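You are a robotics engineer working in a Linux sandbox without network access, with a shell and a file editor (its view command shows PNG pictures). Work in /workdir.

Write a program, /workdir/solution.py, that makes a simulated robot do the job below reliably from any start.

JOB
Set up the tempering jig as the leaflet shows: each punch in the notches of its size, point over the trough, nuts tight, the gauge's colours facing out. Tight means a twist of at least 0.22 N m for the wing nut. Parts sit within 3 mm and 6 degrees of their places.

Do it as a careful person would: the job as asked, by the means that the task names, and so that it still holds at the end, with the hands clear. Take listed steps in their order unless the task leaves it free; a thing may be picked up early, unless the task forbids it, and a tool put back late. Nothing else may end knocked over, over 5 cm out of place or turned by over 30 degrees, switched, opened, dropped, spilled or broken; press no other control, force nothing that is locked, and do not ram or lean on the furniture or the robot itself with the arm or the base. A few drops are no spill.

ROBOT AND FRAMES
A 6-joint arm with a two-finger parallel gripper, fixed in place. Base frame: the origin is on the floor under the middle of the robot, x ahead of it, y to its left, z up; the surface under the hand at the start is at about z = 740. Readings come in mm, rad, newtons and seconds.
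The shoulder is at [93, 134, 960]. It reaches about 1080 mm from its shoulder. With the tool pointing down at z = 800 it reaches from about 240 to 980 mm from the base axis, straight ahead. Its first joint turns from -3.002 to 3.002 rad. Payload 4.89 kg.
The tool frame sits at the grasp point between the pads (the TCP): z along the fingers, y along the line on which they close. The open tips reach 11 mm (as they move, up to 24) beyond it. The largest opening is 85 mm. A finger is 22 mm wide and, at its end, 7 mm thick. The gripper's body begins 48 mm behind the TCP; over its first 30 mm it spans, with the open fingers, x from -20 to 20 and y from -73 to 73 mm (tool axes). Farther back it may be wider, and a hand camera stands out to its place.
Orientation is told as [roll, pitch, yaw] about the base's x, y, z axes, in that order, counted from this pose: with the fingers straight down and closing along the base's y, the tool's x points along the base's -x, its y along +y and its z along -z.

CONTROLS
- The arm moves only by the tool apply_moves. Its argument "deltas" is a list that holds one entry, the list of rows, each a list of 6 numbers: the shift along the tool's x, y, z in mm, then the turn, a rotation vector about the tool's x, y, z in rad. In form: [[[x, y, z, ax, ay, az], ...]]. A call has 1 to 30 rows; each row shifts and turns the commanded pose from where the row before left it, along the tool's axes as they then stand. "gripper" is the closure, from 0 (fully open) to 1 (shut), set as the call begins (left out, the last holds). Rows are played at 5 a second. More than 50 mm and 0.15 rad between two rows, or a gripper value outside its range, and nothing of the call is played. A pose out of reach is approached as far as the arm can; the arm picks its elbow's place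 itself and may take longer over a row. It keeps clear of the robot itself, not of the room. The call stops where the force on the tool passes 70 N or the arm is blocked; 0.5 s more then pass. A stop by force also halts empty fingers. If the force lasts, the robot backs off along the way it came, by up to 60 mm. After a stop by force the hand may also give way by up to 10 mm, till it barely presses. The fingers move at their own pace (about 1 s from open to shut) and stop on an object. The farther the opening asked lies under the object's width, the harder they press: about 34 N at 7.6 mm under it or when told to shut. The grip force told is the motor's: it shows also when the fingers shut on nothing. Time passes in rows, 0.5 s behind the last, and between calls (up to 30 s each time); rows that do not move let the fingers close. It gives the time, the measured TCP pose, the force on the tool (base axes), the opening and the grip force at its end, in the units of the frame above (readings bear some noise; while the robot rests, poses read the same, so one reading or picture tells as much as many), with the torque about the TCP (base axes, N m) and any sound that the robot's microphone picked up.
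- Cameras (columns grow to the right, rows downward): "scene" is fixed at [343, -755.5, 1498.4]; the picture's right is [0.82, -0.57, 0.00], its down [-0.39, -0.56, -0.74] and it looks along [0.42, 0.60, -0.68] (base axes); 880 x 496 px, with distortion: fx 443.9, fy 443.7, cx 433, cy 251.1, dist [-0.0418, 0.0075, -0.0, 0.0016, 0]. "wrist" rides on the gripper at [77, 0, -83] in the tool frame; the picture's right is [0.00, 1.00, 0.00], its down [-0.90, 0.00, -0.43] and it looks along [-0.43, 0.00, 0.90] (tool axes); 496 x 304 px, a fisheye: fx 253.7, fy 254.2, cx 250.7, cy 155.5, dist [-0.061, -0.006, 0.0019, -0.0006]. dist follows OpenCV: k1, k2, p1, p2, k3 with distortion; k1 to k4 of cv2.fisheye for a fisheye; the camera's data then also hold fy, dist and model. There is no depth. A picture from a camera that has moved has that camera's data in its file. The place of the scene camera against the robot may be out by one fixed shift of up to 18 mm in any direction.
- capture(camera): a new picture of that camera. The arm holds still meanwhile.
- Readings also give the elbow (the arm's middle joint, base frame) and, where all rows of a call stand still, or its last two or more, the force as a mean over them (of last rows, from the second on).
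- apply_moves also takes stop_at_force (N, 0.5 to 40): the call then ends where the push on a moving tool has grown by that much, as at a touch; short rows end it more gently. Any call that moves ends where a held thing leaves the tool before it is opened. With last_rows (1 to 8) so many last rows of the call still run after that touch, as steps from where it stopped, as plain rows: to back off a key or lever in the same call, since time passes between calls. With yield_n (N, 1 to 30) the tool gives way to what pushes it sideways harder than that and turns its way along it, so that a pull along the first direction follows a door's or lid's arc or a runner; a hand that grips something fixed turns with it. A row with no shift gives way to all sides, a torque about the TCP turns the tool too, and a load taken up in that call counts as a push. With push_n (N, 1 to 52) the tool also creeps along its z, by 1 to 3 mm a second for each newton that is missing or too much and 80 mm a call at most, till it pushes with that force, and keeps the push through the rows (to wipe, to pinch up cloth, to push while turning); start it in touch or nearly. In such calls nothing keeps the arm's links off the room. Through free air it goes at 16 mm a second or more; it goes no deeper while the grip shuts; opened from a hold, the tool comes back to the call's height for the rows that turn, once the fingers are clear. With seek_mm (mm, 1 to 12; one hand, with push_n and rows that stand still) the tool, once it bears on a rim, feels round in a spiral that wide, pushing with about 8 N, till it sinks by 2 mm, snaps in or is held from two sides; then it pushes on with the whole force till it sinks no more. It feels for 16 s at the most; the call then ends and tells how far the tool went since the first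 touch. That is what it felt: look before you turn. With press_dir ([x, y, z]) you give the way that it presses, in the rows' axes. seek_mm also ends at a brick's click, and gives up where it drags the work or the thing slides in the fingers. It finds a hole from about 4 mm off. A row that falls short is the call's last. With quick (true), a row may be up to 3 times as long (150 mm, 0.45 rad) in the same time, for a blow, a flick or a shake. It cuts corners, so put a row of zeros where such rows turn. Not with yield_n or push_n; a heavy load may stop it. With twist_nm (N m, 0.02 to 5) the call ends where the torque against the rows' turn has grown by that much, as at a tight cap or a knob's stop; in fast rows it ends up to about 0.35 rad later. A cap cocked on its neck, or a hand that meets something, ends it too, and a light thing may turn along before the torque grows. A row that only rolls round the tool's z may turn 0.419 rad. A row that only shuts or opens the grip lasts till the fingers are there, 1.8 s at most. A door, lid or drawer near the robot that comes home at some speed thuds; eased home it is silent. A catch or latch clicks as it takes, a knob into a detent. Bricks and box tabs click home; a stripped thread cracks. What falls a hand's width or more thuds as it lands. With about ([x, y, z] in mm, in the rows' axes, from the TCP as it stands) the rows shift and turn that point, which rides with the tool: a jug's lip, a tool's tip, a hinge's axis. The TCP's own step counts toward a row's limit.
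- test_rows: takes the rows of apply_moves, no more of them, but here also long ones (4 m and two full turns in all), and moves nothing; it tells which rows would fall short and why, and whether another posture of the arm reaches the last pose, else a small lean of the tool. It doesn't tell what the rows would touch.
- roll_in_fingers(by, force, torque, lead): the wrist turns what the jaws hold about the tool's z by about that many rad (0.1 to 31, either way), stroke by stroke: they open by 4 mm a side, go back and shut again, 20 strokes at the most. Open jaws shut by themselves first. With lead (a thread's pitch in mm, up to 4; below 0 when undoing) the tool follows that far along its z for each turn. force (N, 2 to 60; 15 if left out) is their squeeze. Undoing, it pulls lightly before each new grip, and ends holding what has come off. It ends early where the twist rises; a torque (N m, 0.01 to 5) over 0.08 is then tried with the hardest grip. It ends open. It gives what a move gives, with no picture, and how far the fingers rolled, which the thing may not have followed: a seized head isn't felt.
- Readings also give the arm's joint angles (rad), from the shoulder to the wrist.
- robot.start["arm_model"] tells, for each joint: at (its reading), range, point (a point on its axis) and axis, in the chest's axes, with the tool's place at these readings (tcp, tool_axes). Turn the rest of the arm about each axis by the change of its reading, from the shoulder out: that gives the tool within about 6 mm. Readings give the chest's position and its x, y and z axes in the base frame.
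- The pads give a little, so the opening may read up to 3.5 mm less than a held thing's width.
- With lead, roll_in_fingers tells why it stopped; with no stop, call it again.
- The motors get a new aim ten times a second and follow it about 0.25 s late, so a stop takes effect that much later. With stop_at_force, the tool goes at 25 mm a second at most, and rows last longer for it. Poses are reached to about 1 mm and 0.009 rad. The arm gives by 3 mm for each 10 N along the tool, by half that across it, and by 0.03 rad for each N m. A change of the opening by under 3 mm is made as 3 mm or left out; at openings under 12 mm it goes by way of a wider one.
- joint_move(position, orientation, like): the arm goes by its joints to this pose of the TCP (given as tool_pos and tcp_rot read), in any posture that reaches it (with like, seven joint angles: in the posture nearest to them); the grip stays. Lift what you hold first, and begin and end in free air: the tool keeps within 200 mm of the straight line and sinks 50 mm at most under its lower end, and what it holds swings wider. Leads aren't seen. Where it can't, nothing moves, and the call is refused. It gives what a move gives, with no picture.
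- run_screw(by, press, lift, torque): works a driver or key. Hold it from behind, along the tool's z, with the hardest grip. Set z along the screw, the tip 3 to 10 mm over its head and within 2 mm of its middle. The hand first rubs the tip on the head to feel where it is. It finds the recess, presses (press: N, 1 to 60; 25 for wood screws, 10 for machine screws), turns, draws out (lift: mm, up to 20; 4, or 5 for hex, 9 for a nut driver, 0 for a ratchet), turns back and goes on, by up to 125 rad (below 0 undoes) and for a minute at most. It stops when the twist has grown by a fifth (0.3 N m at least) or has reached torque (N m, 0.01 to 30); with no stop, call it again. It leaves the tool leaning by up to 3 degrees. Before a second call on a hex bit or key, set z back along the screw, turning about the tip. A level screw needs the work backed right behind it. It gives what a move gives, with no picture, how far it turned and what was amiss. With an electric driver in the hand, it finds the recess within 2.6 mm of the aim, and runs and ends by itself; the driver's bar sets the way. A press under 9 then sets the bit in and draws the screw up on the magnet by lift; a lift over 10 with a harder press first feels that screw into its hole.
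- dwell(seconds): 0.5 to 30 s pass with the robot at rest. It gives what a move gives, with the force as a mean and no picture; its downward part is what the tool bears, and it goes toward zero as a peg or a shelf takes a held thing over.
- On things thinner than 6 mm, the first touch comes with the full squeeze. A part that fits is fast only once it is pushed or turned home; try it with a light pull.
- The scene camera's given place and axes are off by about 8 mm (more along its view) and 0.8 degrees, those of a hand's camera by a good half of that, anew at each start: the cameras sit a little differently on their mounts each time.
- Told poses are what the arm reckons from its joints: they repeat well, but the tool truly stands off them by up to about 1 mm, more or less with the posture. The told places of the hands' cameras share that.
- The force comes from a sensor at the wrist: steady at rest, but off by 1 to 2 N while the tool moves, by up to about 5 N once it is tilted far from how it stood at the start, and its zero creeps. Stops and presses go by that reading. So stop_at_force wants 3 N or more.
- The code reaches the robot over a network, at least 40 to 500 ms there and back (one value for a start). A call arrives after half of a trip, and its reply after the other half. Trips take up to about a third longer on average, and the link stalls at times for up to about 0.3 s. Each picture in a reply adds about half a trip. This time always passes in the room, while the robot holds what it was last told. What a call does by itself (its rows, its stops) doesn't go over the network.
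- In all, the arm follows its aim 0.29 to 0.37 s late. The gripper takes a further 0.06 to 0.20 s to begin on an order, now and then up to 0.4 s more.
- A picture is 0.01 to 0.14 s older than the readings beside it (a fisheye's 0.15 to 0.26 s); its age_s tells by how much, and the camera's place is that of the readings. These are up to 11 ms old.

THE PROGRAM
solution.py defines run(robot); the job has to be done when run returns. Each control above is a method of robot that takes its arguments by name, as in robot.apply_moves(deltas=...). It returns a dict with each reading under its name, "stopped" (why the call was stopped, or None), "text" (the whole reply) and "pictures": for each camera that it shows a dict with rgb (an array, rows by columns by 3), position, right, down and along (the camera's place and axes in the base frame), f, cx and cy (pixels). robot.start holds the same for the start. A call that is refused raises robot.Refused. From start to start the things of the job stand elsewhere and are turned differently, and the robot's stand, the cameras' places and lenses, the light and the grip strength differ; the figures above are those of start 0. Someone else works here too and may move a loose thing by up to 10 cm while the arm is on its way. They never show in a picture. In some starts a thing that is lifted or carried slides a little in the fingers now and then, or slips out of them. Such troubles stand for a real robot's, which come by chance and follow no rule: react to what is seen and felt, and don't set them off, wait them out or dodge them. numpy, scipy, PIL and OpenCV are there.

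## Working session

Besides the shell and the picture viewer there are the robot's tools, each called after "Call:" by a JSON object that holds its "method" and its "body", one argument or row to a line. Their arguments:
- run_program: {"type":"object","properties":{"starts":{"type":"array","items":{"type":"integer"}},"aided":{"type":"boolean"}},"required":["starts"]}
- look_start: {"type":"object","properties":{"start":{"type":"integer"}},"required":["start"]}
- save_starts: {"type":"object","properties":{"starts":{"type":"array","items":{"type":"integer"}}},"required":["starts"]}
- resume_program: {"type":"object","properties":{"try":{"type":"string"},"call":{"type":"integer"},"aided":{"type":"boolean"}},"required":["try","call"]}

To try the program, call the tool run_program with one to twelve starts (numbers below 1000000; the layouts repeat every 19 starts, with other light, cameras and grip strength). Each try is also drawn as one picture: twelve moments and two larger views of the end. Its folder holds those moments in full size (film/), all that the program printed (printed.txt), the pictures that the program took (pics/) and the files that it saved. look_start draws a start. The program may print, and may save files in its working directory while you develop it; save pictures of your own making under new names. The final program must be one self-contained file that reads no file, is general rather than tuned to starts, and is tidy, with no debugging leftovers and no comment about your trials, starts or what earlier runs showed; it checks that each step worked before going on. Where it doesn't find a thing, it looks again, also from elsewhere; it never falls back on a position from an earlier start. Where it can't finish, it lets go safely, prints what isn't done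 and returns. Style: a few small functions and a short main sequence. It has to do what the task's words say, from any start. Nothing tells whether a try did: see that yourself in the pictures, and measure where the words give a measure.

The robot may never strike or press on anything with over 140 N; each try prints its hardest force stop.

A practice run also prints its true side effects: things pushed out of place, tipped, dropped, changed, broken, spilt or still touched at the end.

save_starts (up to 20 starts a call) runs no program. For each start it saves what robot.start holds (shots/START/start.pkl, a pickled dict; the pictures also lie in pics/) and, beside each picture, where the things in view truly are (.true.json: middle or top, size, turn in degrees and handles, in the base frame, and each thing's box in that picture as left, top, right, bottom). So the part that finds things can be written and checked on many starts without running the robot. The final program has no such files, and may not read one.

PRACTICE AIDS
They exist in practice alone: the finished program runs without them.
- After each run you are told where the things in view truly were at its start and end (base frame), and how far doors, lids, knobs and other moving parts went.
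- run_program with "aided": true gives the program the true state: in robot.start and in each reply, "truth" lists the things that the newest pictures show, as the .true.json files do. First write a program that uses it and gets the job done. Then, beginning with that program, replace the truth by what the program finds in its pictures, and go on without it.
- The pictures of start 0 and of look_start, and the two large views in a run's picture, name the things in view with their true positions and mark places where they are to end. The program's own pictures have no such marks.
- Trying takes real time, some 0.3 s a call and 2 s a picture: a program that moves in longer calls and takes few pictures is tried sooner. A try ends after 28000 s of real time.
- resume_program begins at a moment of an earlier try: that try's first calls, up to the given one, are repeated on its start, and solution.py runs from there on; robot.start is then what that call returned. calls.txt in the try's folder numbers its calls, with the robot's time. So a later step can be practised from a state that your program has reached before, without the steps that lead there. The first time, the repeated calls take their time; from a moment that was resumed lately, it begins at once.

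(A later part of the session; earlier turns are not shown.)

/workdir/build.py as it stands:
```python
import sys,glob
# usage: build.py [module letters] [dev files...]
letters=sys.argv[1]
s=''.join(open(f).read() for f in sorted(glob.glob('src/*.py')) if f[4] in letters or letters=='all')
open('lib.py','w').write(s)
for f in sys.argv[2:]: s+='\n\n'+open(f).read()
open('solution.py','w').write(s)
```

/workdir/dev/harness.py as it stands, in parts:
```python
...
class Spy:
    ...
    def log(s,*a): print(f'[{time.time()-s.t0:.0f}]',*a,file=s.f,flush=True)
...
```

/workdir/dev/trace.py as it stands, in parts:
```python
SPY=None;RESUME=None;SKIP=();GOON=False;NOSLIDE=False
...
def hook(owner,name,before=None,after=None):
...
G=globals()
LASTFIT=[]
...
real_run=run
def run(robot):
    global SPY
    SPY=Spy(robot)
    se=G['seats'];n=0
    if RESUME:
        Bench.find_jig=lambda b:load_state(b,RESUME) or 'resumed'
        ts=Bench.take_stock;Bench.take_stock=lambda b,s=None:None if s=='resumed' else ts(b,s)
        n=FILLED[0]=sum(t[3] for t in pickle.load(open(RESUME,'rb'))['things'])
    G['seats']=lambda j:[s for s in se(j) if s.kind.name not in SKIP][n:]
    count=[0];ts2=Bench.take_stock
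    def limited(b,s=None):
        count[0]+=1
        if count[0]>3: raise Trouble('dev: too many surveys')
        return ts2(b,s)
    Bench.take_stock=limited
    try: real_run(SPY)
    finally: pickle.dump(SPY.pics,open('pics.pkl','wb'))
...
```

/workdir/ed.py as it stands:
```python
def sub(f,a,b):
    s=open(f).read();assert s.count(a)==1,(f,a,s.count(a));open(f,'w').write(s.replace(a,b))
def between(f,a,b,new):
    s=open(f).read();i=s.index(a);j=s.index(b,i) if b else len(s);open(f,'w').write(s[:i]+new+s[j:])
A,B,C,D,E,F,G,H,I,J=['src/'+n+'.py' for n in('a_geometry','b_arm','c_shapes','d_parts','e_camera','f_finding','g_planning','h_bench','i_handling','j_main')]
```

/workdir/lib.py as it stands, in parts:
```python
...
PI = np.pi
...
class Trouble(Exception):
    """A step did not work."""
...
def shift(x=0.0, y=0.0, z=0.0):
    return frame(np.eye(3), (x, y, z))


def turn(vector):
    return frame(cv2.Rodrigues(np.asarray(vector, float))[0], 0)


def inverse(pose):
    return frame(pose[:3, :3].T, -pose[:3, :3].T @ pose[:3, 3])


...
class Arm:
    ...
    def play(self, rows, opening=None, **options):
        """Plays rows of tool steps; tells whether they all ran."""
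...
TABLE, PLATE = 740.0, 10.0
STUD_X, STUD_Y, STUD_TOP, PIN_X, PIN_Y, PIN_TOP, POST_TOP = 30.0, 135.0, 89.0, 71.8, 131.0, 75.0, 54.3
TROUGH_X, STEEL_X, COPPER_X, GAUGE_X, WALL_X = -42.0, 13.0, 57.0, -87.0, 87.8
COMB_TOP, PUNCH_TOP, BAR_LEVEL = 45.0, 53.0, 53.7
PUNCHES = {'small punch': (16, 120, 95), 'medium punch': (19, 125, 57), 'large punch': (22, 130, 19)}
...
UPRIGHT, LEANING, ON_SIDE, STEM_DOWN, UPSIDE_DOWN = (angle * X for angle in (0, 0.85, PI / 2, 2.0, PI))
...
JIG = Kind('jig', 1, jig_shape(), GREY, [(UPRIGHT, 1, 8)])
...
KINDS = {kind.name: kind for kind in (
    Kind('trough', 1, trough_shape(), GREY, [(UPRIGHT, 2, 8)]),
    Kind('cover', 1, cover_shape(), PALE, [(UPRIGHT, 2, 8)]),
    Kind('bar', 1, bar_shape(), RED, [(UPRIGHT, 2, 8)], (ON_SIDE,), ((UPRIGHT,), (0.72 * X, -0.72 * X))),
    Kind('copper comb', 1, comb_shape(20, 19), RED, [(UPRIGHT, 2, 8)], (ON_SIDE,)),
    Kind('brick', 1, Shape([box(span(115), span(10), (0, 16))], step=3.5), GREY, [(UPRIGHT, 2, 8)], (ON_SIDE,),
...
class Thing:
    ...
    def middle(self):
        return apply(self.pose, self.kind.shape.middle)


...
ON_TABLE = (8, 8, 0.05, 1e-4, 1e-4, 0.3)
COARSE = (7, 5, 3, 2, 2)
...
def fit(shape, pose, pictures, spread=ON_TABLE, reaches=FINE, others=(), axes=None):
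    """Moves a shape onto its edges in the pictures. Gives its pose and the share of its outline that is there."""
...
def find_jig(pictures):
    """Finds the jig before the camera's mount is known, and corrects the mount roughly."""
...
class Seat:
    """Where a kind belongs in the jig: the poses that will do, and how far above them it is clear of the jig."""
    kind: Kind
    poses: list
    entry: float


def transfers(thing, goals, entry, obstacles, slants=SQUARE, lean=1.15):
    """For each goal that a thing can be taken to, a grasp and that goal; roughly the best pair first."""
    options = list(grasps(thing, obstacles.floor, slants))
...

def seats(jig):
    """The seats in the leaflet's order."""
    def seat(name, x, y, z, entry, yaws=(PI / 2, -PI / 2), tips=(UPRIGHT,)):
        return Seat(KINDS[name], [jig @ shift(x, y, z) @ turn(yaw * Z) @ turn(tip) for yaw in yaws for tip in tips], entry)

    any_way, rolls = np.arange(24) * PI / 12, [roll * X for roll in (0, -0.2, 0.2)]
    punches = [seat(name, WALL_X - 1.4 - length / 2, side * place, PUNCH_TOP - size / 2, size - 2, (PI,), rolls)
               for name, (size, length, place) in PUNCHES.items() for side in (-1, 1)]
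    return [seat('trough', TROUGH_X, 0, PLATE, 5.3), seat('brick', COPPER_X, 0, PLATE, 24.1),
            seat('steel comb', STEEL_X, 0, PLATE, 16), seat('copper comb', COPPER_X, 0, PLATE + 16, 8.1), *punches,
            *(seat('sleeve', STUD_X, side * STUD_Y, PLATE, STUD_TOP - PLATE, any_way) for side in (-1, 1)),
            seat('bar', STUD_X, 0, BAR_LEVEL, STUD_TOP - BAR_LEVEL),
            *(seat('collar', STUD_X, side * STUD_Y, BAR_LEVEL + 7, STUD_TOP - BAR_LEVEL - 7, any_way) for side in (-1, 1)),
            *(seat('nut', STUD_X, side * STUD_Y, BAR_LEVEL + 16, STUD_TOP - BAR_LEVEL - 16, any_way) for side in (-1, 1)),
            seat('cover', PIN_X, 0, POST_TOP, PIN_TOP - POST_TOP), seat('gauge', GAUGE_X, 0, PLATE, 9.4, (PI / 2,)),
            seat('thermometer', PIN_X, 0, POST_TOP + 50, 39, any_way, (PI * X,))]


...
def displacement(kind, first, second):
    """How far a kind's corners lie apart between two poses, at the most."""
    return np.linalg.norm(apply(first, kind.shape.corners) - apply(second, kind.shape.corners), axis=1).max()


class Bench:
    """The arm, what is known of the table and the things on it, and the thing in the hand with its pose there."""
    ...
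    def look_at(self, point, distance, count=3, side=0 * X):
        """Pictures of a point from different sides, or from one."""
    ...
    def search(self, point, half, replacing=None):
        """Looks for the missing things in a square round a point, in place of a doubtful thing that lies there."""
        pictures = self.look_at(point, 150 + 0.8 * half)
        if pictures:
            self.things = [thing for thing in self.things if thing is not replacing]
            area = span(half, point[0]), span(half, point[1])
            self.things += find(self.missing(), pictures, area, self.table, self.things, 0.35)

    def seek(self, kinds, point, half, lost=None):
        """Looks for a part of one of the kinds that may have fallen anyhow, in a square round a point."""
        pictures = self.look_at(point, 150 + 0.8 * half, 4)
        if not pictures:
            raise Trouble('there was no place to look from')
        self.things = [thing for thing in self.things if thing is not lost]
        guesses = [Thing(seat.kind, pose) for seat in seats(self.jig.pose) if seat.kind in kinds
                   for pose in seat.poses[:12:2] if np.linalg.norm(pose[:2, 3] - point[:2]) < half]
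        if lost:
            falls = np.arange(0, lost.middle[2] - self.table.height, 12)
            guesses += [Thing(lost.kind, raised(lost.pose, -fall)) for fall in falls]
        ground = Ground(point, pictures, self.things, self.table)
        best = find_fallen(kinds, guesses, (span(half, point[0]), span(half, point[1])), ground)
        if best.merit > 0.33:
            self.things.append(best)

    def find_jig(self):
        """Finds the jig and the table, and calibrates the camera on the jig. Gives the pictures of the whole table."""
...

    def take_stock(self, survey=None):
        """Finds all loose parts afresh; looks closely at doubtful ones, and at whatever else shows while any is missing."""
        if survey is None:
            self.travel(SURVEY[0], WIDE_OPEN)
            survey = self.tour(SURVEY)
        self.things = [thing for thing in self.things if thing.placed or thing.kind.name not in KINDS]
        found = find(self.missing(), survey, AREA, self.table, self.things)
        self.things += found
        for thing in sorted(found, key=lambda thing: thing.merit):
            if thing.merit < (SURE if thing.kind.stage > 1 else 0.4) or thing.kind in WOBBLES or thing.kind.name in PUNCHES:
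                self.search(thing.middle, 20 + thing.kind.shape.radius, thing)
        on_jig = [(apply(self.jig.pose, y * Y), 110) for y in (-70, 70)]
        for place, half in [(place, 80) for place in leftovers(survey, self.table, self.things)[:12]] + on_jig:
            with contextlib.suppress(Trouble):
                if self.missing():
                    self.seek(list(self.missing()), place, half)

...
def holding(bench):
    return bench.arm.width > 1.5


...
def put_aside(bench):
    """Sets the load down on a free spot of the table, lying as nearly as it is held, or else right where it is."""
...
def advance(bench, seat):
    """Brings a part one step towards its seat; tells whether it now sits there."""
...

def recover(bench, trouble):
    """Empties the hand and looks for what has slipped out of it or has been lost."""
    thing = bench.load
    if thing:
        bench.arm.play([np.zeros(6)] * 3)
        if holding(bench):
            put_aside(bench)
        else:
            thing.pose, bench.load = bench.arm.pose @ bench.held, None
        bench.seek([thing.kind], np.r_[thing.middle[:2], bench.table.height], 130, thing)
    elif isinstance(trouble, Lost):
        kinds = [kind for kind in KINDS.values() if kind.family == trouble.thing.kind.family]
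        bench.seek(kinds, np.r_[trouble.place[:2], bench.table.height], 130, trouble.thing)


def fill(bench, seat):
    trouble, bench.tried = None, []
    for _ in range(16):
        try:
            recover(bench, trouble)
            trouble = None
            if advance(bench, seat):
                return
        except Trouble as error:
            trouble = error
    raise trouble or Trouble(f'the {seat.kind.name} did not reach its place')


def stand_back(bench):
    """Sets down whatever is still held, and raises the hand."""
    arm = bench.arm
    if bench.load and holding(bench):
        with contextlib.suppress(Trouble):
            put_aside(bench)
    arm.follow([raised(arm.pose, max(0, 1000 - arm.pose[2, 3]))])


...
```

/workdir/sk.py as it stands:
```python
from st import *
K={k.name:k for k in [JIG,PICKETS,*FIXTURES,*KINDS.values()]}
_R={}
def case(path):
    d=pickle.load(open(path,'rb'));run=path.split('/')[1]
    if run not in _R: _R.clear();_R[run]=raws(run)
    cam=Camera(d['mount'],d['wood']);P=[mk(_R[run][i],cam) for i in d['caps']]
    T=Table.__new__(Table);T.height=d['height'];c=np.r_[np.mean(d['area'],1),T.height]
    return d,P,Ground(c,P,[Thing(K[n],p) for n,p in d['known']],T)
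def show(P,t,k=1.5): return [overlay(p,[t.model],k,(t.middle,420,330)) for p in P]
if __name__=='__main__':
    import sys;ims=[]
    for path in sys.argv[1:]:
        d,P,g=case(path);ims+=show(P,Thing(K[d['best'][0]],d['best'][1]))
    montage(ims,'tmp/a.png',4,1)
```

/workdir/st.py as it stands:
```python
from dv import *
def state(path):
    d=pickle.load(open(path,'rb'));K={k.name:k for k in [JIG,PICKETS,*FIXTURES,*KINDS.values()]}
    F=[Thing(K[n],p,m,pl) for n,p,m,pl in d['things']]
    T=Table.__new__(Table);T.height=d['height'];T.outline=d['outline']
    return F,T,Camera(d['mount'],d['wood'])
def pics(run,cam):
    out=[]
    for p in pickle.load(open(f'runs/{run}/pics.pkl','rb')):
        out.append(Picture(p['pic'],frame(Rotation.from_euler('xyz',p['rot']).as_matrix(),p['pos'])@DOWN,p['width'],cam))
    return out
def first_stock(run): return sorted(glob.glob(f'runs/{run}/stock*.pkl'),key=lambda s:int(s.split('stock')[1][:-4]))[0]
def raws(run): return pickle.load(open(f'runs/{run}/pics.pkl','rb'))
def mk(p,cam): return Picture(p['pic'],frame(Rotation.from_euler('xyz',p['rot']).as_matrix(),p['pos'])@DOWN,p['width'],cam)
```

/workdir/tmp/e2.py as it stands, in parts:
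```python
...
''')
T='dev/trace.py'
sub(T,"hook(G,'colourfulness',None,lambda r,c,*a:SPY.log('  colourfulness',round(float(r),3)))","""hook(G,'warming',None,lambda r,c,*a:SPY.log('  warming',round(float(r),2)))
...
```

```bash
cd /workdir && cat > tmp/e10.py <<'E'
from ed import *
sub(G,'''    poses: list
    entry: float
''','''    poses: list
    entry: float

    def on(self, jig):
        return replace(self, poses=[jig.pose @ pose for pose in self.poses])
''')
between(G,"def seats(jig):",None,'''def leaflet_order():
    """The seats in the jig's axes, in the order in which the leaflet fills them."""
    def seat(name, x, y, z, entry, yaws=(PI / 2, -PI / 2), tips=(UPRIGHT,)):
        return Seat(KINDS[name], [shift(x, y, z) @ turn(yaw * Z) @ turn(tip) for yaw in yaws for tip in tips], entry)

    def on_studs(name, z):
        return [seat(name, STUD_X, side * STUD_Y, z, STUD_TOP - z, any_way) for side in (-1, 1)]

    any_way, rolls = np.arange(24) * PI / 12, [roll * X for roll in (0, -0.2, 0.2)]
    punches = [seat(name, WALL_X - 1.4 - length / 2, side * place, PUNCH_TOP - size / 2, size - 2, (PI,), rolls)
               for name, (size, length, place) in PUNCHES.items() for side in (-1, 1)]
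    return [seat('trough', TROUGH_X, 0, PLATE, 5.3), seat('brick', COPPER_X, 0, PLATE, 24.1),
            seat('steel comb', STEEL_X, 0, PLATE, 16), seat('copper comb', COPPER_X, 0, PLATE + 16, 8.1), *punches,
            *on_studs('sleeve', PLATE), seat('bar', STUD_X, 0, BAR_LEVEL, STUD_TOP - BAR_LEVEL),
            *on_studs('collar', BAR_LEVEL + 7), *on_studs('nut', BAR_LEVEL + 16),
            seat('cover', PIN_X, 0, POST_TOP, PIN_TOP - POST_TOP), seat('gauge', GAUGE_X, 0, PLATE, 9.4, (PI / 2,)),
            seat('thermometer', PIN_X, 0, POST_TOP + 50, 39, any_way, (PI * X,))]


SEATS = leaflet_order()
''')
sub(H,'''        guesses = [Thing(seat.kind, pose) for seat in seats(self.jig.pose) if seat.kind in kinds
                   for pose in seat.poses[:12:2] if''','''        guesses = [Thing(seat.kind, pose) for seat in SEATS if seat.kind in kinds
                   for pose in seat.on(self.jig).poses[:12:2] if''')
sub(H,'''    def take_stock(self, survey=None):''','''    def check_jig(self):
        """Measures the jig again; if it has been pushed, the parts in it have gone along."""
        pictures, placed = self.look_at(self.jig.middle, 240, 4), [thing for thing in self.things if thing.placed]
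        pose, support = fit(*self.jig.model, pictures, ON_TABLE, COARSE, [thing.model for thing in placed])
        if support > 0.35 and displacement(JIG, pose, self.jig.pose) > 1.5:
            motion = pose @ inverse(self.jig.pose)
            for thing in [self.jig] + placed:
                thing.pose = motion @ thing.pose

    def take_stock(self, survey=None):''')
between(J,"def recover(","def stand_back(",'''def recover(bench, trouble):
    """Empties the hand, looks for what has slipped out of it or has been lost, and checks that the jig has not moved."""
    thing = bench.load
    if thing:
        bench.arm.play([np.zeros(6)] * 3)
        if holding(bench):
            put_aside(bench)
        else:
            thing.pose, bench.load = bench.arm.pose @ bench.held, None
        bench.seek([thing.kind], np.r_[thing.middle[:2], bench.table.height], 130, thing)
    elif isinstance(trouble, Lost):
        kinds = [kind for kind in KINDS.values() if kind.family == trouble.thing.kind.family]
        bench.seek(kinds, np.r_[trouble.place[:2], bench.table.height], 130, trouble.thing)
    bench.check_jig()


def fill(bench, seat):
    """Works at a seat until its part sits there."""
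    trouble, bench.tried = None, []
    for _ in range(16):
        try:
            if trouble:
                recover(bench, trouble)
            trouble = None
            if advance(bench, seat.on(bench.jig)):
                return
        except Trouble as error:
            trouble = error
    raise trouble or Trouble(f'the {seat.kind.name} did not reach its place')


''')
between(J,"def run(robot):",None,'''def run(robot):
    bench, todo = Bench(robot), list(SEATS)
    try:
        bench.take_stock(bench.find_jig())
        while todo:
            fill(bench, todo[0])
            todo.pop(0)
        print('The jig is set up.')
    except (Trouble, robot.Refused) as trouble:
        print(f'Stopped: {trouble}. Not done:', ', '.join(seat.kind.name for seat in todo))
    stand_back(bench)
''')
sub('dev/trace.py',"    se=G['seats'];n=0\n","    n=0\n")
sub('dev/trace.py',"G['seats']=lambda j:[s for s in se(j) if s.kind.name not in SKIP][n:]","G['SEATS']=[s for s in SEATS if s.kind.name not in SKIP][n:]")
open('dev/trace.py','a').write("hook(Bench,'check_jig',lambda b:b.jig.pose,lambda r,c,b:SPY.log('  jig',round(displacement(JIG,LASTFIT[-1][0],c),1),round(LASTFIT[-1][1],2)))\n")
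open('dv.py','a').write("def seats(p): return [s.on(Thing(JIG,p)) for s in SEATS]\n")
E
PYTHONPATH=. python tmp/e10.py && python build.py all && grep -n "seats" dev/*.py | head; cat > t34.py <<'E'
from sk import *
import sys,re
# jig refit on pictures taken during sits checks
for run in sys.argv[1:]:
    R=raws(run);L=open(f'runs/{run}/log.txt').read().split('\n');out=[]
    caps=[]
    for l in L:
        m=re.search(r'capture (\d+)',l)
        if m: caps.append(int(m[1]))
        m=re.search(r'STATE (s\d+)',l)
        if m:
            F,T,cam=state(f'runs/{run}/{m[1]}.pkl');P=[mk(R[i],cam) for i in caps[-3:]]
            p,s=fit(*F[0].model,P,ON_TABLE,COARSE,[t.model for t in F if t.placed])
            out.append(f'{displacement(JIG,p,F[0].pose):.1f}/{s:.2f}')
    print(run,*out)
E
export OMP_NUM_THREADS=1 OPENBLAS_NUM_THREADS=1; python t34.py 024_start46 024_start49 024_start52 026_start22
```

```text
dev/exp3.py:46:        for i,seat in enumerate(seats(b.jig.pose)[:15]):
dev/exp4.py:5:        seat=seats(b.jig.pose)[15]
dev/exp_nut.py:4:    seat=[s for s in seats(b.jig.pose) if s.kind is NUT][0]
024_start46 0.2/0.67 0.1/0.62 0.3/0.64 0.2/0.65 0.3/0.68 0.1/0.67 0.3/0.64 0.3/0.68 0.1/0.72 0.2/0.69 0.5/0.62 0.9/0.62 0.3/0.67 0.3/0.66 0.3/0.69 0.3/0.64 0.3/0.63 1.3/0.62 0.8/0.62 1.3/0.61
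024_start49 0.7/0.57 0.3/0.62 0.2/0.61 0.4/0.66 0.2/0.63 0.4/0.63 0.2/0.65 0.7/0.66 0.3/0.68 0.3/0.69 0.4/0.59 0.5/0.57 0.6/0.66 0.4/0.58 0.6/0.58 0.3/0.55 0.3/0.60 0.6/0.62 0.3/0.59 0.5/0.71
024_start52 0.5/0.59 0.2/0.59 0.4/0.59 0.6/0.63 0.2/0.61 0.5/0.64 0.5/0.61 0.6/0.56 0.3/0.65 0.3/0.65 0.2/0.63 0.6/0.58 0.3/0.62 0.9/0.60 0.5/0.61 0.2/0.63 0.5/0.60 0.3/0.62 1.0/0.62 0.5/0.58
026_start22 4.2/0.62 4.5/0.62
```

```bash
cd /workdir && python build.py all dev/harness.py dev/trace.py && python -c "import solution"
```

```text
(no output)
```

Call:
{"method": "run_program", "body": {
  "starts": [77,64,70,67,60,61,72,74,75,69,73,57],
  "aided": true
}}

```text
start 77: the program ran to its end; ended at 2195 s after 977 calls; force stops 0; side effects: none; picture: runs/027_start77/film.png
truly, at the start (base frame, mm): tempering jig base middle [695.0, -105.0, 784.0], turned -90.0 degrees; firebrick strip middle [758.0, 106.0, 748.0], turned -12.0 degrees; copper comb middle [729.0, 189.0, 749.0], turned -2.0 degrees; steel comb middle [558.0, 88.0, 757.0], turned 84.0 degrees; quench trough middle [846.0, -71.0, 748.0], turned -93.0 degrees; small hardened punch middle [839.0, -313.0, 748.0], turned -94.0 degrees; medium hardened punch middle [710.0, -308.0, 749.0], turned -12.0 degrees; large hardened punch middle [705.0, -372.0, 751.0], turned 4.0 degrees; large hardened punch middle [523.0, -118.0, 751.0], turned -95.0 degrees; medium hardened punch middle [921.0, -436.0, 749.0], turned 42.0 degrees; small hardened punch middle [497.0, -267.0, 748.0], turned 125.0 degrees; clamp bar middle [719.0, 235.0, 751.0], turned -1.0 degrees; spacer sleeve middle [598.0, -434.0, 762.0], turned -174.0 degrees; brass collar middle [836.0, -411.0, 744.0], turned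 -17.0 degrees; spacer sleeve middle [570.0, -534.0, 762.0], turned -122.0 degrees; brass collar middle [426.0, -298.0, 744.0], turned -79.0 degrees
truly, at the end (base frame, mm): tempering jig base middle [695.0, -105.0, 784.0], turned -90.0 degrees; copper comb middle [753.0, -105.0, 775.0], turned -90.0 degrees; steel comb middle [708.0, -105.0, 767.0], turned 90.0 degrees; quench trough middle [653.0, -105.0, 758.0], turned -90.0 degrees; small hardened punch middle [722.0, -9.0, 785.0], turned 179.0 degrees; medium hardened punch middle [719.0, -161.0, 783.0], turned 180.0 degrees; large hardened punch middle [717.0, -86.0, 782.0], turned 180.0 degrees; large hardened punch middle [717.0, -124.0, 782.0], turned 180.0 degrees; medium hardened punch middle [719.0, -48.0, 783.0], turned 180.0 degrees; small hardened punch middle [722.0, -200.0, 785.0], turned 180.0 degrees; clamp bar middle [726.0, -105.0, 804.0], turned 90.0 degrees; spacer sleeve middle [725.0, -240.0, 772.0], turned 125.0 degrees; brass collar middle [725.0, 29.0, 806.0], turned -68.0 degrees; spacer sleeve middle [725.0, 30.0, 772.0], turned -66.0 degrees; brass collar middle [725.0, -240.0, 806.0], turned 157.0 degrees; heat cover middle [767.0, -106.0, 811.0], turned 90.0 degrees
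The jig is set up.

start 64: the program ran to its end; ended at 2276 s after 914 calls; force stops 0; side effects: none; picture: runs/027_start64/film.png
truly, at the start (base frame, mm): tempering jig base middle [645.0, -155.0, 784.0], turned -90.0 degrees; firebrick strip middle [584.0, 35.0, 748.0], turned -2.0 degrees; copper comb middle [562.0, 102.0, 749.0], turned 8.0 degrees; steel comb middle [715.0, 181.0, 757.0], turned -16.0 degrees; quench trough middle [794.0, -132.0, 748.0], turned -88.0 degrees; small hardened punch middle [967.0, -425.0, 748.0], turned -25.0 degrees; medium hardened punch middle [395.0, -561.0, 749.0], turned -162.0 degrees; large hardened punch middle [538.0, -397.0, 751.0], turned 87.0 degrees; large hardened punch middle [584.0, -425.0, 751.0], turned -88.0 degrees; medium hardened punch middle [802.0, -387.0, 749.0], turned -93.0 degrees; small hardened punch middle [657.0, -410.0, 748.0], turned 60.0 degrees; clamp bar middle [700.0, 366.0, 751.0], turned 174.0 degrees; spacer sleeve middle [437.0, -385.0, 762.0], turned -16.0 degrees; brass collar middle [484.0, -335.0, 744.0], turned 6.0 degrees; spacer sleeve middle [744.0, -462.0, 762.0], turned 130.0 degrees; brass collar middle [666.0, -504.0, 744.0], turned 124.0 degrees
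truly, at the end (base frame, mm): tempering jig base middle [645.0, -155.0, 784.0], turned -90.0 degrees; firebrick strip middle [702.0, -155.0, 758.0], turned 90.0 degrees; copper comb middle [702.0, -155.0, 775.0], turned 90.0 degrees; steel comb middle [658.0, -155.0, 767.0], turned 90.0 degrees; quench trough middle [602.0, -156.0, 758.0], turned 90.0 degrees; small hardened punch middle [672.0, -60.0, 785.0], turned -180.0 degrees; medium hardened punch middle [669.0, -212.0, 783.0], turned -180.0 degrees; large hardened punch middle [667.0, -174.0, 782.0], turned 180.0 degrees; large hardened punch middle [667.0, -137.0, 782.0], turned -180.0 degrees; medium hardened punch middle [669.0, -98.0, 783.0], turned 180.0 degrees; small hardened punch middle [672.0, -250.0, 785.0], turned -180.0 degrees; clamp bar middle [675.0, -155.0, 804.0], turned -90.0 degrees; spacer sleeve middle [674.0, -290.0, 772.0], turned 112.0 degrees; brass collar middle [675.0, -290.0, 806.0], turned -10.0 degrees; spacer sleeve middle [676.0, -20.0, 772.0], turned -112.0 degrees; brass collar middle [675.0, -21.0, 806.0], turned 78.0 degrees
The jig is set up.

start 70: the program ran to its end; ended at 2133 s after 976 calls; force stops 0; side effects: none; picture: runs/027_start70/film.png
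truly, at the start (base frame, mm): tempering jig base middle [645.0, -155.0, 784.0], turned -90.0 degrees; firebrick strip middle [503.0, 42.0, 748.0], turned 2.0 degrees; copper comb middle [640.0, 89.0, 749.0], turned -4.0 degrees; steel comb middle [668.0, 134.0, 757.0], turned -179.0 degrees; quench trough middle [801.0, -156.0, 748.0], turned -87.0 degrees; small hardened punch middle [742.0, -388.0, 748.0], turned -91.0 degrees; medium hardened punch middle [528.0, -430.0, 749.0], turned -84.0 degrees; large hardened punch middle [657.0, -410.0, 751.0], turned -62.0 degrees; large hardened punch middle [576.0, -391.0, 751.0], turned -95.0 degrees; medium hardened punch middle [794.0, -424.0, 749.0], turned 110.0 degrees; small hardened punch middle [396.0, -227.0, 748.0], turned 167.0 degrees; clamp bar middle [688.0, 193.0, 751.0], turned -7.0 degrees; spacer sleeve middle [853.0, -655.0, 762.0], turned -150.0 degrees; brass collar middle [534.0, -573.0, 744.0], turned 125.0 degrees; spacer sleeve middle [478.0, -421.0, 762.0], turned 134.0 degrees; brass collar middle [414.0, -285.0, 744.0], turned -130.0 degrees
truly, at the end (base frame, mm): tempering jig base middle [645.0, -155.0, 784.0], turned -90.0 degrees; firebrick strip middle [702.0, -154.0, 758.0], turned -90.0 degrees; copper comb middle [703.0, -155.0, 775.0], turned -90.0 degrees; steel comb middle [658.0, -154.0, 767.0], turned -90.0 degrees; quench trough middle [603.0, -155.0, 758.0], turned 90.0 degrees; small hardened punch middle [672.0, -59.0, 785.0], turned 179.0 degrees; medium hardened punch middle [670.0, -211.0, 783.0], turned -180.0 degrees; large hardened punch middle [667.0, -136.0, 782.0], turned 180.0 degrees; large hardened punch middle [667.0, -173.0, 782.0], turned -180.0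 degrees; medium hardened punch middle [670.0, -97.0, 783.0], turned -180.0 degrees; small hardened punch middle [672.0, -250.0, 785.0], turned 180.0 degrees; clamp bar middle [675.0, -155.0, 804.0], turned -90.0 degrees; spacer sleeve middle [675.0, -19.0, 772.0], turned 166.0 degrees; brass collar middle [675.0, -20.0, 806.0], turned -21.0 degrees; spacer sleeve middle [675.0, -290.0, 772.0], turned 44.0 degrees; brass collar middle [675.0, -290.0, 806.0], turned -105.0 degrees
The jig is set up.

start 67: the program ran to its end; ended at 1775 s after 882 calls; force stops 0; side effects: none; picture: runs/027_start67/film.png
truly, at the start (base frame, mm): tempering jig base middle [695.0, -205.0, 784.0], turned -90.0 degrees; firebrick strip middle [528.0, -19.0, 748.0], turned 85.0 degrees; copper comb middle [745.0, 15.0, 749.0], turned -173.0 degrees; steel comb middle [831.0, 80.0, 757.0], turned -9.0 degrees; quench trough middle [840.0, -195.0, 748.0], turned -90.0 degrees; small hardened punch middle [785.0, -447.0, 748.0], turned -92.0 degrees; medium hardened punch middle [458.0, -213.0, 749.0], turned 74.0 degrees; large hardened punch middle [563.0, -449.0, 751.0], turned 86.0 degrees; large hardened punch middle [379.0, -511.0, 751.0], turned -86.0 degrees; medium hardened punch middle [832.0, -447.0, 749.0], turned 88.0 degrees; small hardened punch middle [667.0, -499.0, 748.0], turned 31.0 degrees; clamp bar middle [655.0, 135.0, 751.0], turned 2.0 degrees; spacer sleeve middle [506.0, -495.0, 762.0], turned -148.0 degrees; brass collar middle [829.0, -685.0, 744.0], turned 91.0 degrees; spacer sleeve middle [617.0, -409.0, 762.0], turned 43.0 degrees; brass collar middle [459.0, -652.0, 744.0], turned 88.0 degrees
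truly, at the end (base frame, mm): tempering jig base middle [695.0, -204.0, 784.0], turned -90.0 degrees; firebrick strip middle [753.0, -204.0, 758.0], turned 90.0 degrees; copper comb middle [753.0, -204.0, 775.0], turned 90.0 degrees; steel comb middle [708.0, -204.0, 767.0], turned -90.0 degrees; quench trough middle [653.0, -204.0, 758.0], turned 90.0 degrees; small hardened punch middle [722.0, -109.0, 785.0], turned 180.0 degrees; medium hardened punch middle [719.0, -261.0, 783.0], turned -180.0 degrees; large hardened punch middle [717.0, -185.0, 782.0], turned -180.0 degrees; large hardened punch middle [717.0, -223.0, 782.0], turned -180.0 degrees; medium hardened punch middle [719.0, -147.0, 783.0], turned -180.0 degrees; small hardened punch middle [722.0, -299.0, 785.0], turned -180.0 degrees; clamp bar middle [725.0, -205.0, 804.0], turned 90.0 degrees; spacer sleeve middle [726.0, -339.0, 772.0], turned 112.0 degrees; brass collar middle [725.0, -69.0, 806.0], turned 136.0 degrees; spacer sleeve middle [725.0, -69.0, 772.0], turned 103.0 degrees; brass collar middle [726.0, -339.0, 806.0], turned 179.0 degrees
The jig is set up.

start 60: the program ran to its end; ended at 1964 s after 913 calls; force stops 0; side effects: none; picture: runs/027_start60/film.png
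truly, at the start (base frame, mm): tempering jig base middle [695.0, -105.0, 784.0], turned -90.0 degrees; firebrick strip middle [618.0, 100.0, 748.0], turned 175.0 degrees; copper comb middle [803.0, 151.0, 749.0], turned 1.0 degrees; steel comb middle [682.0, 193.0, 757.0], turned 2.0 degrees; quench trough middle [842.0, -62.0, 748.0], turned -92.0 degrees; small hardened punch middle [787.0, -304.0, 748.0], turned -168.0 degrees; medium hardened punch middle [511.0, -353.0, 749.0], turned 90.0 degrees; large hardened punch middle [486.0, -165.0, 751.0], turned 138.0 degrees; large hardened punch middle [463.0, -253.0, 751.0], turned -172.0 degrees; medium hardened punch middle [973.0, -522.0, 749.0], turned 30.0 degrees; small hardened punch middle [678.0, -400.0, 748.0], turned -94.0 degrees; clamp bar middle [775.0, 254.0, 751.0], turned -10.0 degrees; spacer sleeve middle [536.0, -607.0, 762.0], turned 106.0 degrees; brass collar middle [642.0, -492.0, 744.0], turned 105.0 degrees; spacer sleeve middle [776.0, -429.0, 762.0], turned 117.0 degrees; brass collar middle [814.0, -357.0, 744.0], turned -136.0 degrees
truly, at the end (base frame, mm): tempering jig base middle [695.0, -105.0, 784.0], turned -90.0 degrees; firebrick strip middle [752.0, -105.0, 758.0], turned -90.0 degrees; copper comb middle [752.0, -105.0, 775.0], turned -90.0 degrees; steel comb middle [708.0, -105.0, 767.0], turned 90.0 degrees; quench trough middle [653.0, -105.0, 758.0], turned -90.0 degrees; small hardened punch middle [722.0, -10.0, 785.0], turned 180.0 degrees; medium hardened punch middle [719.0, -162.0, 783.0], turned 180.0 degrees; large hardened punch middle [717.0, -125.0, 782.0], turned 180.0 degrees; large hardened punch middle [716.0, -86.0, 782.0], turned -180.0 degrees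; medium hardened punch middle [719.0, -49.0, 783.0], turned 180.0 degrees; small hardened punch middle [722.0, -201.0, 785.0], turned 180.0 degrees; clamp bar middle [724.0, -105.0, 804.0], turned 90.0 degrees; spacer sleeve middle [724.0, -239.0, 772.0], turned -156.0 degrees; brass collar middle [725.0, -240.0, 806.0], turned 68.0 degrees; spacer sleeve middle [724.0, 30.0, 772.0], turned -91.0 degrees; brass collar middle [725.0, 30.0, 806.0], turned 83.0 degrees
The jig is set up.

start 61: the program ran to its end; ended at 2039 s after 1013 calls; force stops 0; side effects: none; picture: runs/027_start61/film.png
truly, at the start (base frame, mm): tempering jig base middle [645.0, -205.0, 784.0], turned -90.0 degrees; firebrick strip middle [565.0, -9.0, 748.0], turned -9.0 degrees; copper comb middle [655.0, 64.0, 749.0], turned 4.0 degrees; steel comb middle [610.0, 108.0, 757.0], turned 1.0 degrees; quench trough middle [797.0, -208.0, 748.0], turned -93.0 degrees; small hardened punch middle [744.0, -445.0, 748.0], turned -95.0 degrees; medium hardened punch middle [585.0, -477.0, 749.0], turned -4.0 degrees; large hardened punch middle [603.0, -387.0, 751.0], turned -5.0 degrees; large hardened punch middle [473.0, -251.0, 751.0], turned 59.0 degrees; medium hardened punch middle [788.0, -460.0, 749.0], turned -85.0 degrees; small hardened punch middle [966.0, -507.0, 748.0], turned 66.0 degrees; clamp bar middle [689.0, 152.0, 751.0], turned -4.0 degrees; spacer sleeve middle [561.0, -679.0, 762.0], turned -173.0 degrees; brass collar middle [534.0, -529.0, 744.0], turned 158.0 degrees; spacer sleeve middle [434.0, -395.0, 762.0], turned -5.0 degrees; brass collar middle [675.0, -525.0, 744.0], turned 88.0 degrees
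truly, at the end (base frame, mm): tempering jig base middle [646.0, -205.0, 784.0], turned -90.0 degrees; firebrick strip middle [703.0, -206.0, 758.0], turned 90.0 degrees; copper comb middle [703.0, -205.0, 775.0], turned 90.0 degrees; steel comb middle [659.0, -205.0, 767.0], turned 90.0 degrees; quench trough middle [604.0, -206.0, 758.0], turned -90.0 degrees; small hardened punch middle [673.0, -301.0, 785.0], turned -179.0 degrees; medium hardened punch middle [670.0, -262.0, 783.0], turned 180.0 degrees; large hardened punch middle [668.0, -187.0, 782.0], turned -180.0 degrees; large hardened punch middle [668.0, -224.0, 782.0], turned 180.0 degrees; medium hardened punch middle [669.0, -149.0, 783.0], turned -180.0 degrees; small hardened punch middle [672.0, -110.0, 785.0], turned -180.0 degrees; clamp bar middle [676.0, -205.0, 804.0], turned -90.0 degrees; brass collar middle [677.0, -341.0, 806.0], turned 24.0 degrees; spacer sleeve middle [676.0, -341.0, 772.0], turned 126.0 degrees; brass collar middle [676.0, -71.0, 806.0], turned -157.0 degrees; heat cover middle [717.0, -206.0, 811.0], turned 90.0 degrees
The jig is set up.

start 72: the program ran to its end; ended at 1830 s after 879 calls; force stops 0; side effects: none; picture: runs/027_start72/film.png
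truly, at the start (base frame, mm): tempering jig base middle [645.0, -155.0, 784.0], turned -90.0 degrees; firebrick strip middle [618.0, 40.0, 748.0], turned -6.0 degrees; copper comb middle [427.0, 48.0, 749.0], turned 99.0 degrees; steel comb middle [727.0, 125.0, 757.0], turned 162.0 degrees; quench trough middle [790.0, -131.0, 748.0], turned -91.0 degrees; small hardened punch middle [493.0, -432.0, 748.0], turned -10.0 degrees; medium hardened punch middle [430.0, -153.0, 749.0], turned 114.0 degrees; large hardened punch middle [689.0, -410.0, 751.0], turned -89.0 degrees; large hardened punch middle [427.0, -290.0, 751.0], turned 152.0 degrees; medium hardened punch middle [931.0, -489.0, 749.0], turned 77.0 degrees; small hardened punch middle [581.0, -380.0, 748.0], turned -4.0 degrees; clamp bar middle [679.0, 204.0, 751.0], turned -1.0 degrees; spacer sleeve middle [687.0, -533.0, 762.0], turned -39.0 degrees; brass collar middle [802.0, -315.0, 744.0], turned -162.0 degrees; spacer sleeve middle [464.0, -644.0, 762.0], turned -69.0 degrees; brass collar middle [842.0, -469.0, 744.0], turned -149.0 degrees
truly, at the end (base frame, mm): tempering jig base middle [645.0, -155.0, 784.0], turned -90.0 degrees; firebrick strip middle [702.0, -155.0, 758.0], turned 90.0 degrees; copper comb middle [702.0, -155.0, 775.0], turned 90.0 degrees; steel comb middle [658.0, -154.0, 767.0], turned -90.0 degrees; quench trough middle [604.0, -154.0, 758.0], turned -90.0 degrees; small hardened punch middle [672.0, -250.0, 785.0], turned 180.0 degrees; medium hardened punch middle [669.0, -212.0, 783.0], turned -180.0 degrees; large hardened punch middle [666.0, -136.0, 782.0], turned -180.0 degrees; large hardened punch middle [667.0, -174.0, 782.0], turned -180.0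 degrees; medium hardened punch middle [669.0, -98.0, 783.0], turned -180.0 degrees; small hardened punch middle [672.0, -59.0, 785.0], turned 180.0 degrees; clamp bar middle [676.0, -154.0, 804.0], turned 90.0 degrees; spacer sleeve middle [675.0, -20.0, 772.0], turned 5.0 degrees; brass collar middle [675.0, -289.0, 806.0], turned 23.0 degrees; spacer sleeve middle [675.0, -289.0, 772.0], turned -157.0 degrees; brass collar middle [675.0, -19.0, 806.0], turned 67.0 degrees
The jig is set up.

start 74: the program ran to its end; ended at 2321 s after 1078 calls; force stops 0; side effects: none; picture: runs/027_start74/film.png
truly, at the start (base frame, mm): tempering jig base middle [645.0, -105.0, 784.0], turned -90.0 degrees; firebrick strip middle [685.0, 109.0, 748.0], turned 0.0 degrees; copper comb middle [628.0, 158.0, 749.0], turned 3.0 degrees; steel comb middle [674.0, 198.0, 757.0], turned 0.0 degrees; quench trough middle [804.0, -69.0, 748.0], turned -89.0 degrees; small hardened punch middle [777.0, -358.0, 748.0], turned -55.0 degrees; medium hardened punch middle [456.0, 61.0, 749.0], turned 61.0 degrees; large hardened punch middle [659.0, -360.0, 751.0], turned -87.0 degrees; large hardened punch middle [609.0, -369.0, 751.0], turned -88.0 degrees; medium hardened punch middle [901.0, -450.0, 749.0], turned -59.0 degrees; small hardened punch middle [344.0, -415.0, 748.0], turned -27.0 degrees; clamp bar middle [656.0, 247.0, 751.0], turned -1.0 degrees; spacer sleeve middle [402.0, -569.0, 762.0], turned -26.0 degrees; brass collar middle [842.0, -546.0, 744.0], turned 113.0 degrees; spacer sleeve middle [515.0, -352.0, 762.0], turned -154.0 degrees; brass collar middle [468.0, -446.0, 744.0], turned 176.0 degrees
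truly, at the end (base frame, mm): tempering jig base middle [645.0, -105.0, 784.0], turned -90.0 degrees; copper comb middle [702.0, -104.0, 775.0], turned 90.0 degrees; steel comb middle [658.0, -104.0, 767.0], turned 90.0 degrees; quench trough middle [603.0, -105.0, 758.0], turned -90.0 degrees; small hardened punch middle [671.0, -9.0, 785.0], turned 180.0 degrees; medium hardened punch middle [670.0, -161.0, 783.0], turned 180.0 degrees; large hardened punch middle [667.0, -86.0, 782.0], turned 180.0 degrees; large hardened punch middle [667.0, -124.0, 782.0], turned 180.0 degrees; medium hardened punch middle [669.0, -47.0, 783.0], turned 180.0 degrees; small hardened punch middle [672.0, -199.0, 785.0], turned -180.0 degrees; clamp bar middle [675.0, -104.0, 804.0], turned -90.0 degrees; spacer sleeve middle [675.0, 31.0, 772.0], turned 49.0 degrees; brass collar middle [675.0, 30.0, 806.0], turned 145.0 degrees; spacer sleeve middle [675.0, -240.0, 772.0], turned -53.0 degrees; brass collar middle [676.0, -240.0, 806.0], turned 55.0 degrees; heat cover middle [716.0, -105.0, 811.0], turned 90.0 degrees
The jig is set up.

start 75: the program ran to its end; ended at 1903 s after 861 calls; force stops 0; side effects: none; picture: runs/027_start75/film.png
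truly, at the start (base frame, mm): tempering jig base middle [645.0, -105.0, 784.0], turned -90.0 degrees; firebrick strip middle [666.0, 83.0, 748.0], turned 4.0 degrees; copper comb middle [743.0, 151.0, 749.0], turned -7.0 degrees; steel comb middle [415.0, 147.0, 757.0], turned -154.0 degrees; quench trough middle [799.0, -92.0, 748.0], turned -90.0 degrees; small hardened punch middle [737.0, -353.0, 748.0], turned -92.0 degrees; medium hardened punch middle [416.0, -185.0, 749.0], turned -78.0 degrees; large hardened punch middle [679.0, -354.0, 751.0], turned -84.0 degrees; large hardened punch middle [555.0, -350.0, 751.0], turned -81.0 degrees; medium hardened punch middle [805.0, -350.0, 749.0], turned -88.0 degrees; small hardened punch middle [468.0, -516.0, 748.0], turned -109.0 degrees; clamp bar middle [640.0, 242.0, 751.0], turned 3.0 degrees; spacer sleeve middle [505.0, -277.0, 762.0], turned -109.0 degrees; brass collar middle [792.0, -600.0, 744.0], turned 16.0 degrees; spacer sleeve middle [685.0, -501.0, 762.0], turned 32.0 degrees; brass collar middle [391.0, -332.0, 744.0], turned 36.0 degrees
truly, at the end (base frame, mm): tempering jig base middle [645.0, -105.0, 784.0], turned -90.0 degrees; copper comb middle [702.0, -105.0, 775.0], turned 90.0 degrees; steel comb middle [658.0, -105.0, 767.0], turned -90.0 degrees; quench trough middle [602.0, -105.0, 758.0], turned -90.0 degrees; small hardened punch middle [672.0, -9.0, 785.0], turned -180.0 degrees; medium hardened punch middle [669.0, -161.0, 783.0], turned 180.0 degrees; large hardened punch middle [666.0, -86.0, 782.0], turned -180.0 degrees; large hardened punch middle [666.0, -124.0, 782.0], turned -180.0 degrees; medium hardened punch middle [669.0, -47.0, 783.0], turned -180.0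 degrees; small hardened punch middle [671.0, -200.0, 785.0], turned -180.0 degrees; clamp bar middle [675.0, -104.0, 804.0], turned 90.0 degrees; spacer sleeve middle [675.0, -239.0, 772.0], turned -119.0 degrees; brass collar middle [674.0, 30.0, 806.0], turned 68.0 degrees; spacer sleeve middle [675.0, 31.0, 772.0], turned 93.0 degrees; brass collar middle [675.0, -239.0, 806.0], turned -68.0 degrees; heat cover middle [716.0, -105.0, 811.0], turned -90.0 degrees
The jig is set up.

start 69: the program ran to its end; ended at 2423 s after 1082 calls; force stops 3, the hardest at 80 N; side effects: none; picture: runs/027_start69/film.png
truly, at the start (base frame, mm): tempering jig base middle [695.0, -55.0, 784.0], turned -90.0 degrees; firebrick strip middle [667.0, 144.0, 748.0], turned -2.0 degrees; copper comb middle [622.0, 422.0, 749.0], turned -171.0 degrees; steel comb middle [645.0, 213.0, 757.0], turned -169.0 degrees; quench trough middle [840.0, -45.0, 748.0], turned -90.0 degrees; small hardened punch middle [610.0, -301.0, 748.0], turned -69.0 degrees; medium hardened punch middle [541.0, -346.0, 749.0], turned 95.0 degrees; large hardened punch middle [741.0, -329.0, 751.0], turned -86.0 degrees; large hardened punch middle [912.0, -462.0, 751.0], turned 7.0 degrees; medium hardened punch middle [937.0, -327.0, 749.0], turned -145.0 degrees; small hardened punch middle [511.0, 45.0, 748.0], turned -171.0 degrees; clamp bar middle [738.0, 286.0, 751.0], turned -1.0 degrees; spacer sleeve middle [558.0, -459.0, 762.0], turned -106.0 degrees; brass collar middle [542.0, -586.0, 744.0], turned -39.0 degrees; spacer sleeve middle [392.0, -376.0, 762.0], turned 61.0 degrees; brass collar middle [552.0, -209.0, 744.0], turned -137.0 degrees
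truly, at the end (base frame, mm): tempering jig base middle [695.0, -55.0, 784.0], turned -90.0 degrees; copper comb middle [753.0, -55.0, 775.0], turned -90.0 degrees; steel comb middle [708.0, -55.0, 767.0], turned -90.0 degrees; quench trough middle [653.0, -55.0, 758.0], turned -90.0 degrees; small hardened punch middle [722.0, 40.0, 785.0], turned 180.0 degrees; medium hardened punch middle [719.0, -112.0, 783.0], turned -180.0 degrees; large hardened punch middle [717.0, -74.0, 782.0], turned -180.0 degrees; large hardened punch middle [717.0, -36.0, 782.0], turned 180.0 degrees; medium hardened punch middle [719.0, 2.0, 783.0], turned -180.0 degrees; small hardened punch middle [721.0, -150.0, 785.0], turned -180.0 degrees; clamp bar middle [724.0, -55.0, 804.0], turned -90.0 degrees; spacer sleeve middle [725.0, 79.0, 772.0], turned 10.0 degrees; brass collar middle [726.0, 79.0, 806.0], turned -33.0 degrees; spacer sleeve middle [725.0, -189.0, 772.0], turned -157.0 degrees; brass collar middle [725.0, -191.0, 806.0], turned 23.0 degrees; heat cover middle [767.0, -56.0, 811.0], turned -90.0 degrees
The jig is set up.

start 73: the program ran to its end; ended at 2106 s after 877 calls; force stops 0; side effects: none; picture: runs/027_start73/film.png
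truly, at the start (base frame, mm): tempering jig base middle [695.0, -55.0, 784.0], turned -90.0 degrees; firebrick strip middle [726.0, 141.0, 748.0], turned 173.0 degrees; copper comb middle [730.0, 198.0, 749.0], turned -3.0 degrees; steel comb middle [707.0, 283.0, 757.0], turned -14.0 degrees; quench trough middle [840.0, -45.0, 748.0], turned -90.0 degrees; small hardened punch middle [794.0, -320.0, 748.0], turned -90.0 degrees; medium hardened punch middle [508.0, -285.0, 749.0], turned -95.0 degrees; large hardened punch middle [436.0, -439.0, 751.0], turned -173.0 degrees; large hardened punch middle [430.0, -211.0, 751.0], turned -115.0 degrees; medium hardened punch middle [844.0, -239.0, 749.0], turned -79.0 degrees; small hardened punch middle [541.0, -101.0, 748.0], turned -104.0 degrees; clamp bar middle [765.0, 457.0, 751.0], turned -163.0 degrees; spacer sleeve middle [679.0, -306.0, 762.0], turned 139.0 degrees; brass collar middle [914.0, -420.0, 744.0], turned 115.0 degrees; spacer sleeve middle [550.0, -421.0, 762.0], turned 70.0 degrees; brass collar middle [617.0, -351.0, 744.0], turned -10.0 degrees
truly, at the end (base frame, mm): tempering jig base middle [695.0, -55.0, 784.0], turned -90.0 degrees; copper comb middle [753.0, -55.0, 775.0], turned -90.0 degrees; steel comb middle [709.0, -55.0, 767.0], turned -90.0 degrees; quench trough middle [654.0, -55.0, 758.0], turned 90.0 degrees; small hardened punch middle [721.0, 40.0, 785.0], turned -180.0 degrees; medium hardened punch middle [719.0, -112.0, 783.0], turned 180.0 degrees; large hardened punch middle [717.0, -36.0, 782.0], turned 180.0 degrees; large hardened punch middle [716.0, -74.0, 782.0], turned -180.0 degrees; medium hardened punch middle [720.0, 2.0, 783.0], turned 180.0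 degrees; small hardened punch middle [722.0, -151.0, 785.0], turned -180.0 degrees; clamp bar middle [725.0, -56.0, 804.0], turned -90.0 degrees; spacer sleeve middle [725.0, 80.0, 772.0], turned 158.0 degrees; brass collar middle [725.0, 80.0, 806.0], turned -132.0 degrees; spacer sleeve middle [726.0, -190.0, 772.0], turned -157.0 degrees; brass collar middle [725.0, -189.0, 806.0], turned -83.0 degrees; heat cover middle [767.0, -56.0, 811.0], turned 90.0 degrees
The jig is set up.

start 57: the program ran to its end; ended at 2326 s after 1062 calls; force stops 0; side effects: none; picture: runs/027_start57/film.png
truly, at the start (base frame, mm): tempering jig base middle [695.0, -55.0, 784.0], turned -90.0 degrees; firebrick strip middle [718.0, 150.0, 748.0], turned 1.0 degrees; copper comb middle [719.0, 191.0, 749.0], turned 0.0 degrees; steel comb middle [710.0, 250.0, 757.0], turned 0.0 degrees; quench trough middle [840.0, -45.0, 748.0], turned -90.0 degrees; small hardened punch middle [817.0, -335.0, 748.0], turned -82.0 degrees; medium hardened punch middle [378.0, -166.0, 749.0], turned 22.0 degrees; large hardened punch middle [739.0, -290.0, 751.0], turned -98.0 degrees; large hardened punch middle [639.0, -309.0, 751.0], turned -86.0 degrees; medium hardened punch middle [955.0, -322.0, 749.0], turned 3.0 degrees; small hardened punch middle [688.0, -284.0, 748.0], turned -90.0 degrees; clamp bar middle [602.0, 325.0, 751.0], turned 179.0 degrees; spacer sleeve middle [985.0, -434.0, 762.0], turned 98.0 degrees; brass collar middle [541.0, -333.0, 744.0], turned 109.0 degrees; spacer sleeve middle [627.0, -430.0, 762.0], turned 41.0 degrees; brass collar middle [514.0, -197.0, 744.0], turned 161.0 degrees
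truly, at the end (base frame, mm): tempering jig base middle [695.0, -55.0, 784.0], turned -90.0 degrees; firebrick strip middle [753.0, -55.0, 758.0], turned 90.0 degrees; copper comb middle [753.0, -55.0, 775.0], turned 90.0 degrees; steel comb middle [708.0, -55.0, 767.0], turned 90.0 degrees; quench trough middle [654.0, -55.0, 758.0], turned -90.0 degrees; small hardened punch middle [721.0, 41.0, 785.0], turned 180.0 degrees; medium hardened punch middle [720.0, -112.0, 783.0], turned -180.0 degrees; large hardened punch middle [717.0, -36.0, 782.0], turned 180.0 degrees; large hardened punch middle [717.0, -74.0, 782.0], turned 180.0 degrees; medium hardened punch middle [720.0, 2.0, 783.0], turned -180.0 degrees; small hardened punch middle [721.0, -149.0, 785.0], turned 180.0 degrees; clamp bar middle [727.0, -55.0, 804.0], turned -90.0 degrees; spacer sleeve middle [726.0, 81.0, 772.0], turned 7.0 degrees; brass collar middle [726.0, 80.0, 806.0], turned -67.0 degrees; spacer sleeve middle [725.0, -189.0, 772.0], turned -66.0 degrees; brass collar middle [726.0, -190.0, 806.0], turned 11.0 degrees
The jig is set up.
```

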